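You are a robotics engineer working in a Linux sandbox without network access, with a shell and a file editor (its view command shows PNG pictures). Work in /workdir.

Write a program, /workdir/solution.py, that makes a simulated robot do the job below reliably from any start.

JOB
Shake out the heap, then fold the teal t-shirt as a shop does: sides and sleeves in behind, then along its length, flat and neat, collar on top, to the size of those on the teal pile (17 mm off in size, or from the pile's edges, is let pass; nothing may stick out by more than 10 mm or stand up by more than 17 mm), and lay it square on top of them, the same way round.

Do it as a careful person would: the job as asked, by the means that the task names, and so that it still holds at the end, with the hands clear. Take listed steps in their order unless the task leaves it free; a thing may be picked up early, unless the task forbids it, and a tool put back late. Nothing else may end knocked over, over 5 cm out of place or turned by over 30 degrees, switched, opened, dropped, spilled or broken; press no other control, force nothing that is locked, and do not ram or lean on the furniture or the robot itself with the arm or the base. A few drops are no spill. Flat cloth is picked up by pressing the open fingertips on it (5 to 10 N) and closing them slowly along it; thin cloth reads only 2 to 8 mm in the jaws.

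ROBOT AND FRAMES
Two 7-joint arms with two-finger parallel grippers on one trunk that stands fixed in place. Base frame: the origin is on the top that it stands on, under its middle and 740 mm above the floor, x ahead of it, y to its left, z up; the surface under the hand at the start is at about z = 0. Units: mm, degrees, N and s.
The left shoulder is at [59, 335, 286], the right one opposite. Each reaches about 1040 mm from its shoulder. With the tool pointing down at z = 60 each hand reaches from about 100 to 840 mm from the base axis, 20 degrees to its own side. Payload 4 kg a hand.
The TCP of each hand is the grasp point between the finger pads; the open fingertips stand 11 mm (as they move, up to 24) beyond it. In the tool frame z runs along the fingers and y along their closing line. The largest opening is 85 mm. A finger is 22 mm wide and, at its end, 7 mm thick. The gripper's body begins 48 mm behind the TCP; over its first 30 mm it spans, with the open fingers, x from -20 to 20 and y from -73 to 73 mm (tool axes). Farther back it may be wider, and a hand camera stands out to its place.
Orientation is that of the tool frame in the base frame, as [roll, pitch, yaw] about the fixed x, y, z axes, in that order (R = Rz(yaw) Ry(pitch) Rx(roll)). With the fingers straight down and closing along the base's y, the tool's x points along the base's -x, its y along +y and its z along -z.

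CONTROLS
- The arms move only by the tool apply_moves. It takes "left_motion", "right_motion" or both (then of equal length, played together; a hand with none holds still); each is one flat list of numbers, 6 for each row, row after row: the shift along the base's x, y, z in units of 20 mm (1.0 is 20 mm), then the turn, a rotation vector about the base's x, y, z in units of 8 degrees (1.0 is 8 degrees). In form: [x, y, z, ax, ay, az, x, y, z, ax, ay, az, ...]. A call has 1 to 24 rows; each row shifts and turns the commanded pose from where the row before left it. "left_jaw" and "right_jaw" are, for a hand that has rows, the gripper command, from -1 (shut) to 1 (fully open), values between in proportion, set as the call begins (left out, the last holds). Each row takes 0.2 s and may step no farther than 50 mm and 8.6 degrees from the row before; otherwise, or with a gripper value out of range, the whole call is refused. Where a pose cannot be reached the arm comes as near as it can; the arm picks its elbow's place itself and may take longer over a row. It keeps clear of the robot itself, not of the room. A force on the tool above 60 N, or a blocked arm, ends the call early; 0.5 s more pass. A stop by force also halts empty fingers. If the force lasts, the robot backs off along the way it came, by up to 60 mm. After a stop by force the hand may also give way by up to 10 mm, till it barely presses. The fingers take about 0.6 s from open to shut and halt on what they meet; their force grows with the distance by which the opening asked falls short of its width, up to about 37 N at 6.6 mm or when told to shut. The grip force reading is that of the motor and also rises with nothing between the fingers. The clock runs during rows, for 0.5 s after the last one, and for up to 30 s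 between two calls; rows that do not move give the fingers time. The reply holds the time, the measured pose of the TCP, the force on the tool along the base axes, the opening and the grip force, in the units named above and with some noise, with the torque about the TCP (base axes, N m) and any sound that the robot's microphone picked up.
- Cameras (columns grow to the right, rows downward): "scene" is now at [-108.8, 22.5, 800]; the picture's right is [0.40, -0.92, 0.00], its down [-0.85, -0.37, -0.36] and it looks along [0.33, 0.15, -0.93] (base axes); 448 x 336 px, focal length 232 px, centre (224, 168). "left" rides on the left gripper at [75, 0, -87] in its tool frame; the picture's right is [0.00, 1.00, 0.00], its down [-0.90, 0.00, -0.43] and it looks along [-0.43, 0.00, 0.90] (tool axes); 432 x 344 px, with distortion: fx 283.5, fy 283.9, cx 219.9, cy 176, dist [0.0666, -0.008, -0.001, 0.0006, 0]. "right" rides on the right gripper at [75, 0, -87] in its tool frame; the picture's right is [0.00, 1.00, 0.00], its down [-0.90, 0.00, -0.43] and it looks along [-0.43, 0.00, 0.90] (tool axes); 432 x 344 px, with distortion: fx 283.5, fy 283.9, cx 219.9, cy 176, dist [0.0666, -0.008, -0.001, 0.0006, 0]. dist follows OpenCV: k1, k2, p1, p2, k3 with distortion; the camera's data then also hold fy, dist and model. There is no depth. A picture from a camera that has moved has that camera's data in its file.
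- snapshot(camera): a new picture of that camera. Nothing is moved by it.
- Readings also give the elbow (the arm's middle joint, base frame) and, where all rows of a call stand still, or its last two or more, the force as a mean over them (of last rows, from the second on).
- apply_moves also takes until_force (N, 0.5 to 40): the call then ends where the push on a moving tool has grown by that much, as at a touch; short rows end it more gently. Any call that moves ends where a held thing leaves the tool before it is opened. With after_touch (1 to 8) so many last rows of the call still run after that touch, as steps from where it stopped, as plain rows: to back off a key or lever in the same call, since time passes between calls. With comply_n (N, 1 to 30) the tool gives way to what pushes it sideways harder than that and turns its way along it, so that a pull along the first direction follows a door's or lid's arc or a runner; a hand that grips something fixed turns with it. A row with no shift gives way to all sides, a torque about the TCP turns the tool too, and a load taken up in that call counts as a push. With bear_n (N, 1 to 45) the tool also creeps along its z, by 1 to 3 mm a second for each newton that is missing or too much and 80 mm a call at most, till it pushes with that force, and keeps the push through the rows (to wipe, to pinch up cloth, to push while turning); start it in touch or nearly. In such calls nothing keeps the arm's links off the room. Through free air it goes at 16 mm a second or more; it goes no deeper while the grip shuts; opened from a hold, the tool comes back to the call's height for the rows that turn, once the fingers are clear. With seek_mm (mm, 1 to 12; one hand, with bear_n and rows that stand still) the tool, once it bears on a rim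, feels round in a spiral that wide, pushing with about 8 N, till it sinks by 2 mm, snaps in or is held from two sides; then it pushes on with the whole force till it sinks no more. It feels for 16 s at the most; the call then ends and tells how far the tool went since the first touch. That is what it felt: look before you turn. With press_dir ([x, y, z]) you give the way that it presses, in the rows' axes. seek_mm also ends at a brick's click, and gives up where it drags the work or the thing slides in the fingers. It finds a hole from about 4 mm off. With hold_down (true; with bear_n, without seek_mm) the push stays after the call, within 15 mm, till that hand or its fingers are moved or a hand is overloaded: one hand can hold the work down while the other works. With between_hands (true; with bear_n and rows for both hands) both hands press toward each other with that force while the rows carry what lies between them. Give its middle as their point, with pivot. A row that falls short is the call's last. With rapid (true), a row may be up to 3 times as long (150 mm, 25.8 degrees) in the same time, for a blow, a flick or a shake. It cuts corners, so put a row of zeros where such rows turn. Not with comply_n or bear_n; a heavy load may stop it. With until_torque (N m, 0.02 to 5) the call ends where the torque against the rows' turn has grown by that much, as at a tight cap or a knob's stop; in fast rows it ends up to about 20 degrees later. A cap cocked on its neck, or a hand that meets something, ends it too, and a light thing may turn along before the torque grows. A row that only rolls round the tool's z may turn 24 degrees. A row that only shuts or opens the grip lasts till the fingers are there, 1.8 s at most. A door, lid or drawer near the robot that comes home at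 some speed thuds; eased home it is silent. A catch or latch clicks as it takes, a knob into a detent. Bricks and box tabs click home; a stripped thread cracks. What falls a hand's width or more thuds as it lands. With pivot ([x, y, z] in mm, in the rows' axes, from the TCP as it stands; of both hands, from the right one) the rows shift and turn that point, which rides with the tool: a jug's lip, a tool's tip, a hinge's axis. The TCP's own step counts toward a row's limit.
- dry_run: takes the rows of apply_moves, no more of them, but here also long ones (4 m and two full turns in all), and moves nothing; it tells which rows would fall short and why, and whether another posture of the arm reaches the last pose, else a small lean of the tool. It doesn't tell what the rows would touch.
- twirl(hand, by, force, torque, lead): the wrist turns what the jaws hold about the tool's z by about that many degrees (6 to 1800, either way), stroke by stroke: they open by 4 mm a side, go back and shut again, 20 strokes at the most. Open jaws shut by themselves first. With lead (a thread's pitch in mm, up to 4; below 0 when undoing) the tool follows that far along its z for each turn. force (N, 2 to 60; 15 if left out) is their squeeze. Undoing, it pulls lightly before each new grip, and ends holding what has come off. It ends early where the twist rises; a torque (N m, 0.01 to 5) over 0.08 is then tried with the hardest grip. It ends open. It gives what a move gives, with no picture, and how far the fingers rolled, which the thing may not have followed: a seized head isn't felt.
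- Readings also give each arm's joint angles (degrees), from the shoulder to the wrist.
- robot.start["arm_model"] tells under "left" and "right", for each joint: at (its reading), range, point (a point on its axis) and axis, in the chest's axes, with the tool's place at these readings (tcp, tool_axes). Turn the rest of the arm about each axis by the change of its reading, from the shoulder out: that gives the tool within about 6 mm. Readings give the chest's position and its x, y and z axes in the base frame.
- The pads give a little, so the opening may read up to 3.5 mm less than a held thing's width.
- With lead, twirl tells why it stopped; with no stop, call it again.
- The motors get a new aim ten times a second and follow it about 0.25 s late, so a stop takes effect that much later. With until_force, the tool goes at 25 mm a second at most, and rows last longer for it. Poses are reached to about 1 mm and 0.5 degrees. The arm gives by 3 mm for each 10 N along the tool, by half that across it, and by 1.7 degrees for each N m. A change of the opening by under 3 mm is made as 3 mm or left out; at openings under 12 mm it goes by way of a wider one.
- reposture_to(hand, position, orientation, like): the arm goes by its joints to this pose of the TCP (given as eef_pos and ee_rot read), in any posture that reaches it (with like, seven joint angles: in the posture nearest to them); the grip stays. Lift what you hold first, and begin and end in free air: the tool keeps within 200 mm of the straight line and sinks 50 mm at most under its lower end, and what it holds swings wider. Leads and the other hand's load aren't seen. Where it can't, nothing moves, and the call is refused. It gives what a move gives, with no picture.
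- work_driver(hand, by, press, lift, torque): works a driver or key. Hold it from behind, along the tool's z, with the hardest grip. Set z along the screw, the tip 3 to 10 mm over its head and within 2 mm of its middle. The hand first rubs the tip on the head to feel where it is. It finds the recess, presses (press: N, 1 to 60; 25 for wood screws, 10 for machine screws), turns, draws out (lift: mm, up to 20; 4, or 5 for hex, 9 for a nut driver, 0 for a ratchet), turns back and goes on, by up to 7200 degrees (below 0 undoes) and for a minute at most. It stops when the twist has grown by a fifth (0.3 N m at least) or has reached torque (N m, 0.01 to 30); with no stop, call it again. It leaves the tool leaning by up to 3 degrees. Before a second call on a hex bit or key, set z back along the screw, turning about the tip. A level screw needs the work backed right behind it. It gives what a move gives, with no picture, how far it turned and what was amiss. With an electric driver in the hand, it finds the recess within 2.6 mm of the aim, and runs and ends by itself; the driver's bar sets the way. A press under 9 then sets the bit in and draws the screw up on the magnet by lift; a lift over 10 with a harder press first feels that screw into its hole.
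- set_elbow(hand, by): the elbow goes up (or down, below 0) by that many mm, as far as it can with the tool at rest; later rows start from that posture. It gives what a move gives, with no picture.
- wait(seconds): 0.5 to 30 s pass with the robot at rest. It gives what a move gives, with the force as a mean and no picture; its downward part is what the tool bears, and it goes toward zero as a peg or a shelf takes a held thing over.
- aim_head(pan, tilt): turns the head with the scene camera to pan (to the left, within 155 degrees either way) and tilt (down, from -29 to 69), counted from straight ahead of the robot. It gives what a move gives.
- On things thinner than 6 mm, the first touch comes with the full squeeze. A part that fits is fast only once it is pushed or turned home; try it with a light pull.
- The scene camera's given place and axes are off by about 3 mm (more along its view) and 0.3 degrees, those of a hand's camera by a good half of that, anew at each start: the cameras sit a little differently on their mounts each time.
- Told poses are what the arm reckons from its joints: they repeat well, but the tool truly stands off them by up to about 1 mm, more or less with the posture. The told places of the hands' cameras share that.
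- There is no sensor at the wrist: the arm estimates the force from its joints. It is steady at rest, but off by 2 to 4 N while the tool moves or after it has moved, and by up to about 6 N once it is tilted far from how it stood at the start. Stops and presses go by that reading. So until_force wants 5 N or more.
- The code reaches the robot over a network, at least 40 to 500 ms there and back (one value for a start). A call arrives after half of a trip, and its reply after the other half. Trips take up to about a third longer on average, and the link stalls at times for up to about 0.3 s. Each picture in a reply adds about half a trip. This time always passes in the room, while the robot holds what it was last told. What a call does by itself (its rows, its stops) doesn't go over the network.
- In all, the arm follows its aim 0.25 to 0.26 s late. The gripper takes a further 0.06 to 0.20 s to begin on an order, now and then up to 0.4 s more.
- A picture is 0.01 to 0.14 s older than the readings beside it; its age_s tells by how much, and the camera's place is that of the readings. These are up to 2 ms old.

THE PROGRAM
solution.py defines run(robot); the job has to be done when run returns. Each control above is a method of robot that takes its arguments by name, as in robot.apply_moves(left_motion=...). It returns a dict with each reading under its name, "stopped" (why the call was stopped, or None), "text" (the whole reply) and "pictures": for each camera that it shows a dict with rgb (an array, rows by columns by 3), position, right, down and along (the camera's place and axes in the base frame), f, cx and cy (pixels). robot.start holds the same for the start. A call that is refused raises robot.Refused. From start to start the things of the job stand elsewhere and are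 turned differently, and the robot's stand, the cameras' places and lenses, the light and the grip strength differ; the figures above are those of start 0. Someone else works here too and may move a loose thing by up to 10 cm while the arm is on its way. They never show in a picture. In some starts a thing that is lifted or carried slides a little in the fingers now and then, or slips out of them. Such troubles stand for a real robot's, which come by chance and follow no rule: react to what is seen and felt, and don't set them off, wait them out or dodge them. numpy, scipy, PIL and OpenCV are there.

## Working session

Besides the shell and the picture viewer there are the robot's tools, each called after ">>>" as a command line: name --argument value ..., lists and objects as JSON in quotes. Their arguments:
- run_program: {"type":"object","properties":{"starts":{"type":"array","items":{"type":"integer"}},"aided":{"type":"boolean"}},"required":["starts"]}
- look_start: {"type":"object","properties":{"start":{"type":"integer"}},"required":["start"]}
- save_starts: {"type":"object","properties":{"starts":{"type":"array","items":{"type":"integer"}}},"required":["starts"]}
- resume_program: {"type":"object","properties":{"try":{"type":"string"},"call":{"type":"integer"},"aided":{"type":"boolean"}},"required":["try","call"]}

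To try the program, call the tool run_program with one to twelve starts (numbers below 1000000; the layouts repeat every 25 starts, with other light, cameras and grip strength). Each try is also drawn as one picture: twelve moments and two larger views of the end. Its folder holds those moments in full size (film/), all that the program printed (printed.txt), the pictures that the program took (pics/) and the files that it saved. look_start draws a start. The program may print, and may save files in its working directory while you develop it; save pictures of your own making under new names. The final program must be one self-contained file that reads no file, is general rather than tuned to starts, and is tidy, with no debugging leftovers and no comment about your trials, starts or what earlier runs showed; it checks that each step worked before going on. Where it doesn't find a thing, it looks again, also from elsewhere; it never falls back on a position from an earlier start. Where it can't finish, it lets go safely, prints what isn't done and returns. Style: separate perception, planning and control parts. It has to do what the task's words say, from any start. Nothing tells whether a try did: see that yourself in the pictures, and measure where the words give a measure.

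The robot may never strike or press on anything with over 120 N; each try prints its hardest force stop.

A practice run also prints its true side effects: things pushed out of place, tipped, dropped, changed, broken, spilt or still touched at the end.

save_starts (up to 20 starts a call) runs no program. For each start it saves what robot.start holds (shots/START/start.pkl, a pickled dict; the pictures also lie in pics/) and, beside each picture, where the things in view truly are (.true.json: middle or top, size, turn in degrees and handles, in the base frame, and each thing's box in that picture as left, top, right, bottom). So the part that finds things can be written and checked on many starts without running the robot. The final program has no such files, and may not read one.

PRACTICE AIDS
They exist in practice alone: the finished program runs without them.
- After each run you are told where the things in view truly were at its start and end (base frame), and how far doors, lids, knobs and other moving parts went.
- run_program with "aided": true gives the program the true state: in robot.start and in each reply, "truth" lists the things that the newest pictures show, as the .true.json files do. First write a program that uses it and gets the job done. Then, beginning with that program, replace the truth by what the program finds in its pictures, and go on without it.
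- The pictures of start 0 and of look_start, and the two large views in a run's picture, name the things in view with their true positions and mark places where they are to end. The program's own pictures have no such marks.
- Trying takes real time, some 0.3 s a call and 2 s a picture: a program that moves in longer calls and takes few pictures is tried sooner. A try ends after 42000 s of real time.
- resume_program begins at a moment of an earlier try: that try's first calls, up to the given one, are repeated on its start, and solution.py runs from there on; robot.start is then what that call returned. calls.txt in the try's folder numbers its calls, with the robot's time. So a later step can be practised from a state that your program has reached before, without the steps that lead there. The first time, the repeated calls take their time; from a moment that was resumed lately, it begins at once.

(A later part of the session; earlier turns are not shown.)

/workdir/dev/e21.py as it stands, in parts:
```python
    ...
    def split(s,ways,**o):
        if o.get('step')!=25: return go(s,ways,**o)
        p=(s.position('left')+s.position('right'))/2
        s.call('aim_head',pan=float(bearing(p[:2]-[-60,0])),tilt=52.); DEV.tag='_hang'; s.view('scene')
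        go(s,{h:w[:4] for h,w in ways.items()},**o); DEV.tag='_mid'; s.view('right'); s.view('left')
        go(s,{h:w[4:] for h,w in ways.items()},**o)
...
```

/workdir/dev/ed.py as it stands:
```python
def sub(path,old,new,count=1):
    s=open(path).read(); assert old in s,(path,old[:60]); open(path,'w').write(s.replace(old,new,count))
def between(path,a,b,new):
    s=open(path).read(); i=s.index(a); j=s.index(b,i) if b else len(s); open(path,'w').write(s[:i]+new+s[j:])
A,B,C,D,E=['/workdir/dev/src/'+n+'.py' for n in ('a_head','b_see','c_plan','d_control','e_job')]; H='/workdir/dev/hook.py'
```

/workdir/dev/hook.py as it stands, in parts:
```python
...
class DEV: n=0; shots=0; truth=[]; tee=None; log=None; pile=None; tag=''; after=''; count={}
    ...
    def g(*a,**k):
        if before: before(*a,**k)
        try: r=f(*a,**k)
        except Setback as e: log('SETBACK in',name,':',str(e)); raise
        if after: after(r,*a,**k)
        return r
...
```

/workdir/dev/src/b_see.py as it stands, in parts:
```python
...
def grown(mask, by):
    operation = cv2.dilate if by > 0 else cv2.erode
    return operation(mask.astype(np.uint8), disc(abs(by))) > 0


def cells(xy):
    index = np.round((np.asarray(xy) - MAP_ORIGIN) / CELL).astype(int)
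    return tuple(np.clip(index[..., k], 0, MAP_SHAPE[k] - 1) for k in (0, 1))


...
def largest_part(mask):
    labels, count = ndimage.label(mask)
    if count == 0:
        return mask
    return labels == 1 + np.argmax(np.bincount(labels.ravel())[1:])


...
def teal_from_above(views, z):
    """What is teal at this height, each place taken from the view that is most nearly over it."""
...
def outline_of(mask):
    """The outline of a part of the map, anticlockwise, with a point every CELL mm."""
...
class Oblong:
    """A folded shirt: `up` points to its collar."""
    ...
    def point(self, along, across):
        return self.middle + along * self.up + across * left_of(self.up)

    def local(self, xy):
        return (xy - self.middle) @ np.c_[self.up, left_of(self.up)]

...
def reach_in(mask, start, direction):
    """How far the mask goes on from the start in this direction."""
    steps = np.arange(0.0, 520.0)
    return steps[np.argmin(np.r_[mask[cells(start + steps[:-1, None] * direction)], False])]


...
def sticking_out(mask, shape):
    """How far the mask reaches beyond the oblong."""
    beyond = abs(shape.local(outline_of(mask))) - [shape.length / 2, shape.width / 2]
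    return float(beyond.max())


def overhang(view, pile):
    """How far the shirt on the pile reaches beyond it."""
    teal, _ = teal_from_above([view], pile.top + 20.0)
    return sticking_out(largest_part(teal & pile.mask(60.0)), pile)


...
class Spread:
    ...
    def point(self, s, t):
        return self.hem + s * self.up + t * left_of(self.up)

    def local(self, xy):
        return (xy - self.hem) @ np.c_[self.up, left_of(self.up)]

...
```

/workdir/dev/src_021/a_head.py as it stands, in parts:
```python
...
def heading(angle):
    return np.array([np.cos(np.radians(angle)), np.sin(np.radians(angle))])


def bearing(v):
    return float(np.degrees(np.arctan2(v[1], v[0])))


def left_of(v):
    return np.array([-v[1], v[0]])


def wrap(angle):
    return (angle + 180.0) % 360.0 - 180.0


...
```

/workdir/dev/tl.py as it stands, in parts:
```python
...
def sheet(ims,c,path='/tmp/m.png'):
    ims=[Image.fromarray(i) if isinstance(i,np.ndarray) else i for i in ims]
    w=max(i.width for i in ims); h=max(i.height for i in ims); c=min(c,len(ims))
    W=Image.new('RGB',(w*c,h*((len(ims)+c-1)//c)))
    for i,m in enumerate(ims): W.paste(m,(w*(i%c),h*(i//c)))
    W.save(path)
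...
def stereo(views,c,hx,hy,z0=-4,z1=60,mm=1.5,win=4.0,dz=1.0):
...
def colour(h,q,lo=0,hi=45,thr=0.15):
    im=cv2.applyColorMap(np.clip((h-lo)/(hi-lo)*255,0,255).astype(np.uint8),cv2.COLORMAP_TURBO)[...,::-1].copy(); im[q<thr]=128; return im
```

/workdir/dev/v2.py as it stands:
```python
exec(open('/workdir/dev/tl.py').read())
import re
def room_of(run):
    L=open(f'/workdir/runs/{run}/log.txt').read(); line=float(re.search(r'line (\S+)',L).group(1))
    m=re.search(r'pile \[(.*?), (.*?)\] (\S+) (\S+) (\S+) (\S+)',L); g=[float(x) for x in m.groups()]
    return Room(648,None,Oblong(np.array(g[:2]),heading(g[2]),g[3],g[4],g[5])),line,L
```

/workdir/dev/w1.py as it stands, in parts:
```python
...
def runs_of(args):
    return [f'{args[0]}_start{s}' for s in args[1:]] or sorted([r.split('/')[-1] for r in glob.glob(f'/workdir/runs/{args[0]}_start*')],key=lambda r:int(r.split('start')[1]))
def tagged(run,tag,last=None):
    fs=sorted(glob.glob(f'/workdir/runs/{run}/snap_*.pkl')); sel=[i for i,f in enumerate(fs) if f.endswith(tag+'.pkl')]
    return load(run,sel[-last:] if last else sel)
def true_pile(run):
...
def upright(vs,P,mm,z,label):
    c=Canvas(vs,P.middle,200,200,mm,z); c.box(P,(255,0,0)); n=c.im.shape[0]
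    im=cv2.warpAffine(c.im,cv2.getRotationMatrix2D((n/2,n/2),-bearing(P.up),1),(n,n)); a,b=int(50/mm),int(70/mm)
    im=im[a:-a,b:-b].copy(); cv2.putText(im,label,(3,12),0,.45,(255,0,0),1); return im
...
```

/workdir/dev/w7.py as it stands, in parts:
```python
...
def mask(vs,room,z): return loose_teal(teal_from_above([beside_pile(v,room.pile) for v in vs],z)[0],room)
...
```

View /tmp/m.png

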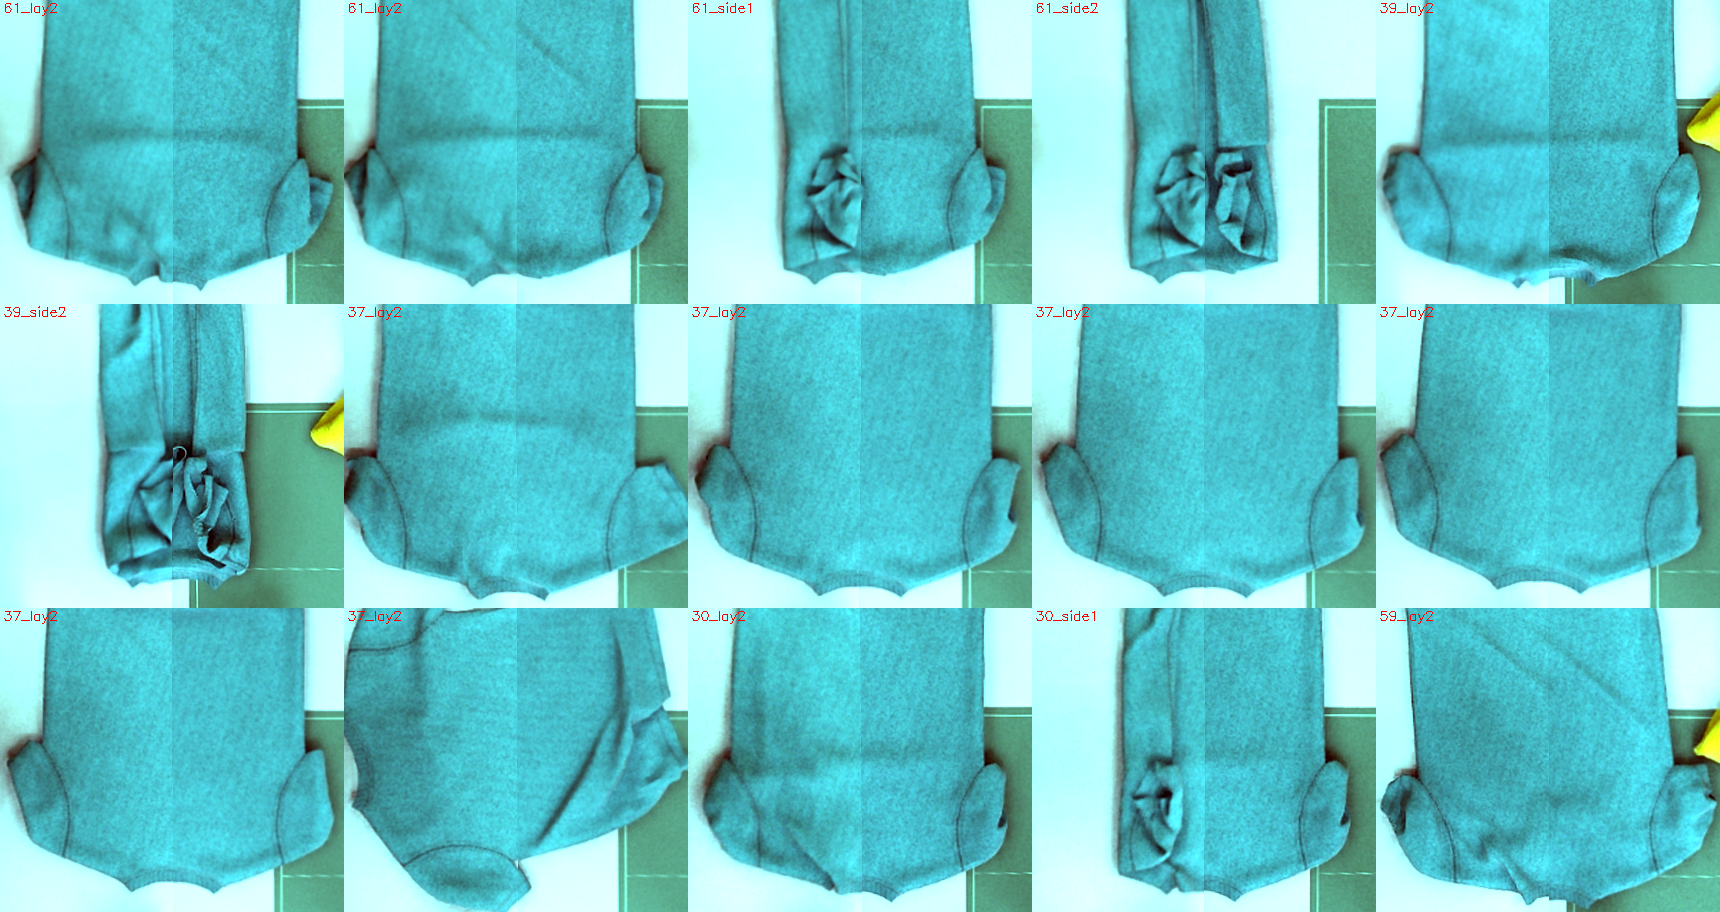

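```bash
cd /workdir; cat > /tmp/c10.py <<'E'
exec(open('/workdir/dev/w1.py').read().split("if __name__")[0])
v=tagged('021_start50','_pat',4)[0]
for t in v.truth: print(t)
print(); print([t for t in tagged('021_start50','_lay2',2)[0].truth if t['name']=='teal t-shirt'])
E
python3 /tmp/c10.py; cat runs/021_start50/printed.txt | tail -5; ls runs/021_start50 | grep -v snap; for r in runs/021_start* runs/018_start*; do echo $r $(grep "^pinched" $r/log.txt | grep -oE "\[[0-9.]+, [0-9.]+\]$" | tr '\n' ' '); done
```

```text
{'name': 'teal t-shirt', 'centre': [257.0, 286.0, 74.0], 'corners': [[186.0, 178.0, 80.0], [388.0, 236.0, 62.0], [332.0, 402.0, 81.0], [138.0, 343.0, 76.0]], 'top_z': 91.0, 'own_corners': [[331.0, 350.0, 70.0], [359.0, 281.0, 70.0], [310.0, 232.0, 72.0], [253.0, 330.0, 75.0]], 'lies_open': 0.28, 'neck': [368.0, 324.0, 63.0]}
{'name': 'folded teal t-shirt', 'centre': [261.0, 286.0, 52.0], 'size': [189.0, 229.0, 21.0], 'yaw': -73.0, 'tilt': 0, 'foot_top_z': [42.0, 62.0]}
{'name': 'folded teal t-shirt', 'centre': [273.0, 288.0, 31.0], 'size': [189.0, 229.0, 21.0], 'yaw': -72.0, 'tilt': 0, 'foot_top_z': [18.0, 43.0]}
{'name': 'folded teal t-shirt', 'centre': [265.0, 293.0, 10.0], 'size': [189.0, 229.0, 21.0], 'yaw': -75.0, 'tilt': 0, 'foot_top_z': [-2.0, 22.0]}
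{'name': 'yellow duster', 'centre': [440.0, -420.0, 20.0], 'corners': [[341.0, -525.0, 2.0], [578.0, -475.0, 17.0], [544.0, -356.0, 8.0], [330.0, -315.0, 10.0]], 'top_z': 67.0, 'own_corners': [[502.0, -412.0, 1.0], [578.0, -475.0, 17.0], [341.0, -525.0, 2.0], [389.0, -329.0, 1.0]], 'lies_open': 0.27}

[{'name': 'teal t-shirt', 'centre': [356.0, -73.0, 5.0], 'corners': [[219.0, -259.0, 6.0], [570.0, -228.0, 2.0], [565.0, 82.0, 16.0], [209.0, 105.0, 9.0]], 'top_z': 29.0, 'own_corners': [[561.0, 66.0, 12.0], [570.0, -228.0, 2.0], [269.0, -242.0, 1.0], [270.0, 82.0, 4.0]], 'lies_open': 0.92, 'neck': [161.0, -75.0, 2.0]}]
done
calls.txt
film
film.png
log.txt
pics
printed.txt
solution.py
runs/021_start50 [6.0, 4.4] [3.1, 3.6] [3.1, 5.2] [3.9, 5.7] [4.4, 2.3] [7.5, 8.3]
runs/021_start51 [7.0, 6.2] [3.9, 3.9] [3.9, 5.1] [2.3, 6.2] [3.5, 5.9] [8.6, 8.6]
runs/021_start52 [6.5, 3.6] [2.4, 3.6] [3.6, 4.3] [4.8, 6.0] [3.6, 4.0] [7.6, 7.9]
runs/021_start54 [6.5, 5.9] [3.6, 3.2] [5.6, 4.9] [4.0, 4.3]
runs/021_start55 [6.8, 6.1] [2.7, 3.0] [4.6, 3.0] [5.3, 5.3] [4.2, 1.5] [8.7, 7.6]
runs/021_start56 [6.5, 5.5] [3.1, 3.6] [4.8, 1.9] [4.1, 6.0] [3.1, 3.6] [7.7, 6.5]
runs/021_start57 [6.4, 6.4] [3.2, 3.9] [6.4, 3.9] [4.4, 3.2] [3.9, 2.3] [7.6, 6.4]
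runs/021_start59 [6.2, 5.9] [3.5, 3.9] [4.3, 3.1] [2.3, 6.6] [4.3, 3.5] [6.6, 9.0]
runs/021_start61 [6.1, 5.7] [2.7, 2.7] [3.4, 3.4] [4.2, 2.3] [4.6, 5.3] [5.3, 4.6] [7.2, 6.8]
runs/021_start62
runs/021_start63 [6.7, 6.3] [3.7, 4.1] [5.9, 4.4] [4.8, 6.7] [4.1, 4.4]
runs/021_start64 [4.3, 4.3] [3.7, 3.7] [4.0, 3.7] [2.5, 4.7] [3.7, 3.7] [7.1, 8.7]
runs/018_start25 [4.1, 4.9] [2.9, 3.5] [6.7, 4.1] [4.3, 4.9] [4.9, 3.2] [5.5, 7.2]
runs/018_start26 [6.3, 5.7] [3.6, 5.2] [4.8, 2.7] [2.7, 4.8] [3.6, 6.1] [8.0, 7.6]
runs/018_start28 [6.0, 5.2] [3.5, 2.5] [4.0, 4.0] [4.8, 4.8] [3.2, 3.2] [7.5, 7.5]
runs/018_start29 [8.4, 4.8] [3.2, 3.2] [4.0, 4.4] [4.4, 3.6] [3.6, 3.6] [8.4, 7.6]
runs/018_start30 [6.5, 4.8] [4.1, 4.1] [6.5, 4.8] [2.7, 6.0] [4.1, 3.6] [7.7, 6.8]
runs/018_start31 [6.1, 6.1] [2.9, 2.9] [4.0, 2.4] [2.4, 3.2] [2.9, 3.5] [8.3, 7.7]
runs/018_start32 [6.7, 6.1] [4.0, 3.5] [1.6, 2.9] [2.4, 4.0] [4.5, 4.0] [8.3, 8.3]
runs/018_start33 [4.7, 5.8] [3.2, 4.0] [3.6, 2.5] [3.2, 4.3] [2.2, 3.2] [7.2, 8.3]
runs/018_start35 [4.3, 8.1] [3.5, 2.9] [4.1, 2.9] [2.3, 4.3] [3.5, 3.5] [7.5, 6.4]
runs/018_start37 [7.2, 3.5] [4.5, 2.9] [4.8, 3.5] [4.5, 3.5] [4.8, 4.0] [4.8, 4.0] [4.5, 3.5] [3.5, 4.8] [4.5, 2.4]
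runs/018_start38 [4.8, 4.8] [2.8, 3.2] [2.8, 2.8] [4.4, 5.6] [3.6, 3.2] [7.2, 7.6]
runs/018_start39 [6.2, 5.1] [3.1, 3.5] [4.7, 3.1] [3.1, 4.3] [5.1, 5.1] [6.6, 8.2]
```

```bash
cd /workdir; cat > /tmp/c11.py <<'E'
exec(open('/workdir/dev/w1.py').read().split("if __name__")[0])
ims=[]
for run in runs_of(['018','25','26','31','32','38','39'])+runs_of(['021','50','51','55','57','59','61']):
    vs=tagged(run,'_pat',4); P=true_pile(run); t=time.time()
    h,q=stereo(vs,P.middle,170,170,30,110,2.0,win=2.5,dz=2.0); im=colour(h,q,40,100,.1); n=im.shape[0]
    m=teal_from_above(vs[:1],74)[0]; X,Y=np.meshgrid(np.arange(P.middle[0]+170,P.middle[0]-170,-2.),np.arange(P.middle[1]+170,P.middle[1]-170,-2.),indexing='ij'); im[~m[cells(np.dstack([X,Y]))]]=255
    im=cv2.resize(cv2.warpAffine(im,cv2.getRotationMatrix2D((n/2,n/2),-bearing(P.up),1),(n,n),borderValue=(255,255,255)),None,fx=1.667,fy=1.667)[17:-17,33:-33].copy()
    c=np.array(im.shape[1::-1])//2; cv2.rectangle(im,tuple(c-[79,95]),tuple(c+[79,95]),(0,0,0),1)
    ims+=[upright(vs[:1],P,1.2,74,run[9:]),im]
print(time.time()-t); sheet(ims,8)
E
python3 /tmp/c11.py
```

```text
0.3428761959075928
```

View /tmp/m.png

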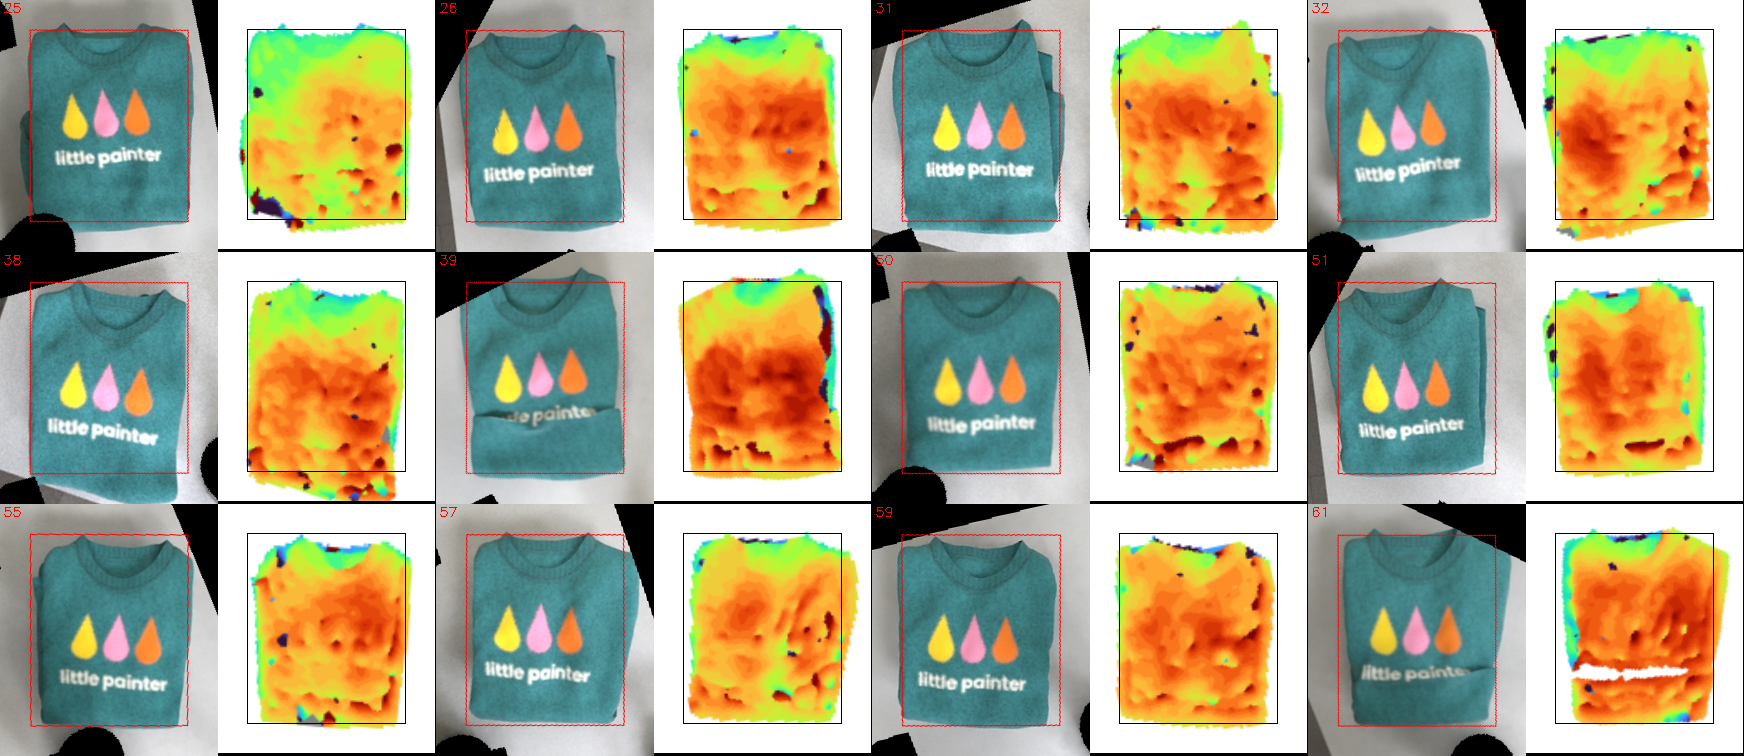

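```bash
cd /workdir; cat > /tmp/p.py <<'E'
exec(open('/workdir/dev/ed.py').read())
between(B,'def overhang(view, pile):','def has_moved','''def on_pile(view, pile):
    """The outline of the shirt on the pile, from a view straight down on it."""
    teal, _ = teal_from_above([view], pile.top + 20.0)
    return largest_part(grown(grown(teal & pile.mask(60.0), 10), -10))


def misfit(shirt, pile):
    """How far the shirt lies off the pile: towards the collar, and to the left at its head and at its foot."""
    def lopsided(spots, way):
        return float(np.mean([reach_in(shirt, pile.point(*spot), way) - reach_in(shirt, pile.point(*spot), -way) for spot in spots])) / 2

    along = lopsided([(0.0, t) for t in (-64, -56, -48, -40, 40, 48, 56, 64)], pile.up)
    head, foot = [lopsided([(along + end * s, 0.0) for s in range(45, 80, 5)], left_of(pile.up)) for end in (1, -1)]
    return along, head, foot


''')
E
python3 /tmp/p.py; cat > /tmp/c12.py <<'E'
exec(open('/workdir/dev/w1.py').read().split("if __name__")[0])
for run in runs_of(['018'])+runs_of(['021']):
    vs=tagged(run,'_pat',4)
    if not vs: continue
    room,line,L=room_of(run); g=re.findall(r'pile2 (\[.*?\]) (\S+) (\S+) (\S+) (\S+)',L)[-1]; P=Oblong(np.array(eval(g[0])),heading(float(g[1])),*map(float,g[2:]))
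    T=true_pile(run); m=on_pile(vs[0],P); o=P.local(outline_of(m))
    print(run[9:],np.array(misfit(m,P)),'over %.0f'%sticking_out(m,P),'ext',o.min(0),o.max(0),'pile err',T.local(P.middle),'%.1f'%wrap(bearing(P.up)-bearing(T.up)))
E
python3 /tmp/c12.py
```

```text
25 [ 1.7 -3.6  3.4] over 15 ext [-126.6 -103. ] [125.5 106.5] pile err [-2.4  0.5] 1.1
26 [-3.9  9.1  2.9] over 14 ext [-123.8  -88.5] [120.5 102.1] pile err [-1.8 -1.1] 1.1
28 [1.4 9.4 4.9] over 13 ext [-121.5  -90.1] [124.4 104.5] pile err [-0.4 -0.4] 1.0
29 [-4.2  1.4  4.1] over 6 ext [-115.4  -95.2] [113.8  95. ] pile err [-1.2  0.3] 0.8
30 [-2.4 -5.4  0.6] over 18 ext [-127.1  -97.2] [121.7  92.6] pile err [-2.8 -0.4] 0.4
31 [-3.7 10.4  4. ] over 17 ext [-128.1  -97.5] [124.6 106.1] pile err [-1.5 -2. ] 1.2
32 [-3.1  1.9  2.1] over 15 ext [-128.5  -97.8] [121.6 102.8] pile err [-5.2  6. ] 3.8
33 [-0.4 -4.9 -2.1] over 14 ext [-123.8 -101.1] [123.2  87.6] pile err [-1.5 -1. ] 1.4
35 [ 0.9 -7.8 -0.1] over 11 ext [-118.6 -101.4] [122.4 100.7] pile err [-1.3 -1.1] 0.4
38 [-15.7   1.5   7.9] over 37 ext [-147.1  -90.7] [117.2  95.1] pile err [-2.6 -0.2] 0.4
39 [ 3.8  7.8 -1.5] over 23 ext [-117.6  -92.7] [133.3 100.8] pile err [-4.5 -0.3] 0.6
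50 [ 3.2 -1.2  0.8] over 9 ext [-110.6  -95.6] [119.6  94.6] pile err [-1.8  1. ] 0.6
51 [-2.  11.9  6.1] over 18 ext [-115.2  -85.3] [118.4 108.3] pile err [-2.1  0.7] 1.2
52 [-4.  -4.8 -2.1] over 6 ext [-115.7  -95.3] [111.4  85.9] pile err [-2.4 -1.2] 1.2
55 [-4.1 -6.3 -1.8] over 13 ext [-116.3 -102.3] [115.2  90.2] pile err [-2.7  0. ] 0.7
56 [-5.4  1.7 -0.6] over 9 ext [-118.3  -90.1] [113.2  93.6] pile err [-2.3 -2. ] 1.7
57 [  0.6 -13.4  -2.9] over 23 ext [-111.  -112.3] [114.3  90.1] pile err [-0.3 -0.1] 0.4
59 [-2.8  2.7  6.9] over 7 ext [-114.2  -91.8] [110.5  96.4] pile err [-2.6  2.2] 0.2
61 [  3.9 -12.1  -5.1] over 23 ext [-110.8 -112.3] [120.9  86.5] pile err [-1.6 -1.3] 1.8
64 [1.1 8.8 9.7] over 13 ext [-114.   -85.1] [118.7 103.5] pile err [-0.8  1.9] 0.6
```

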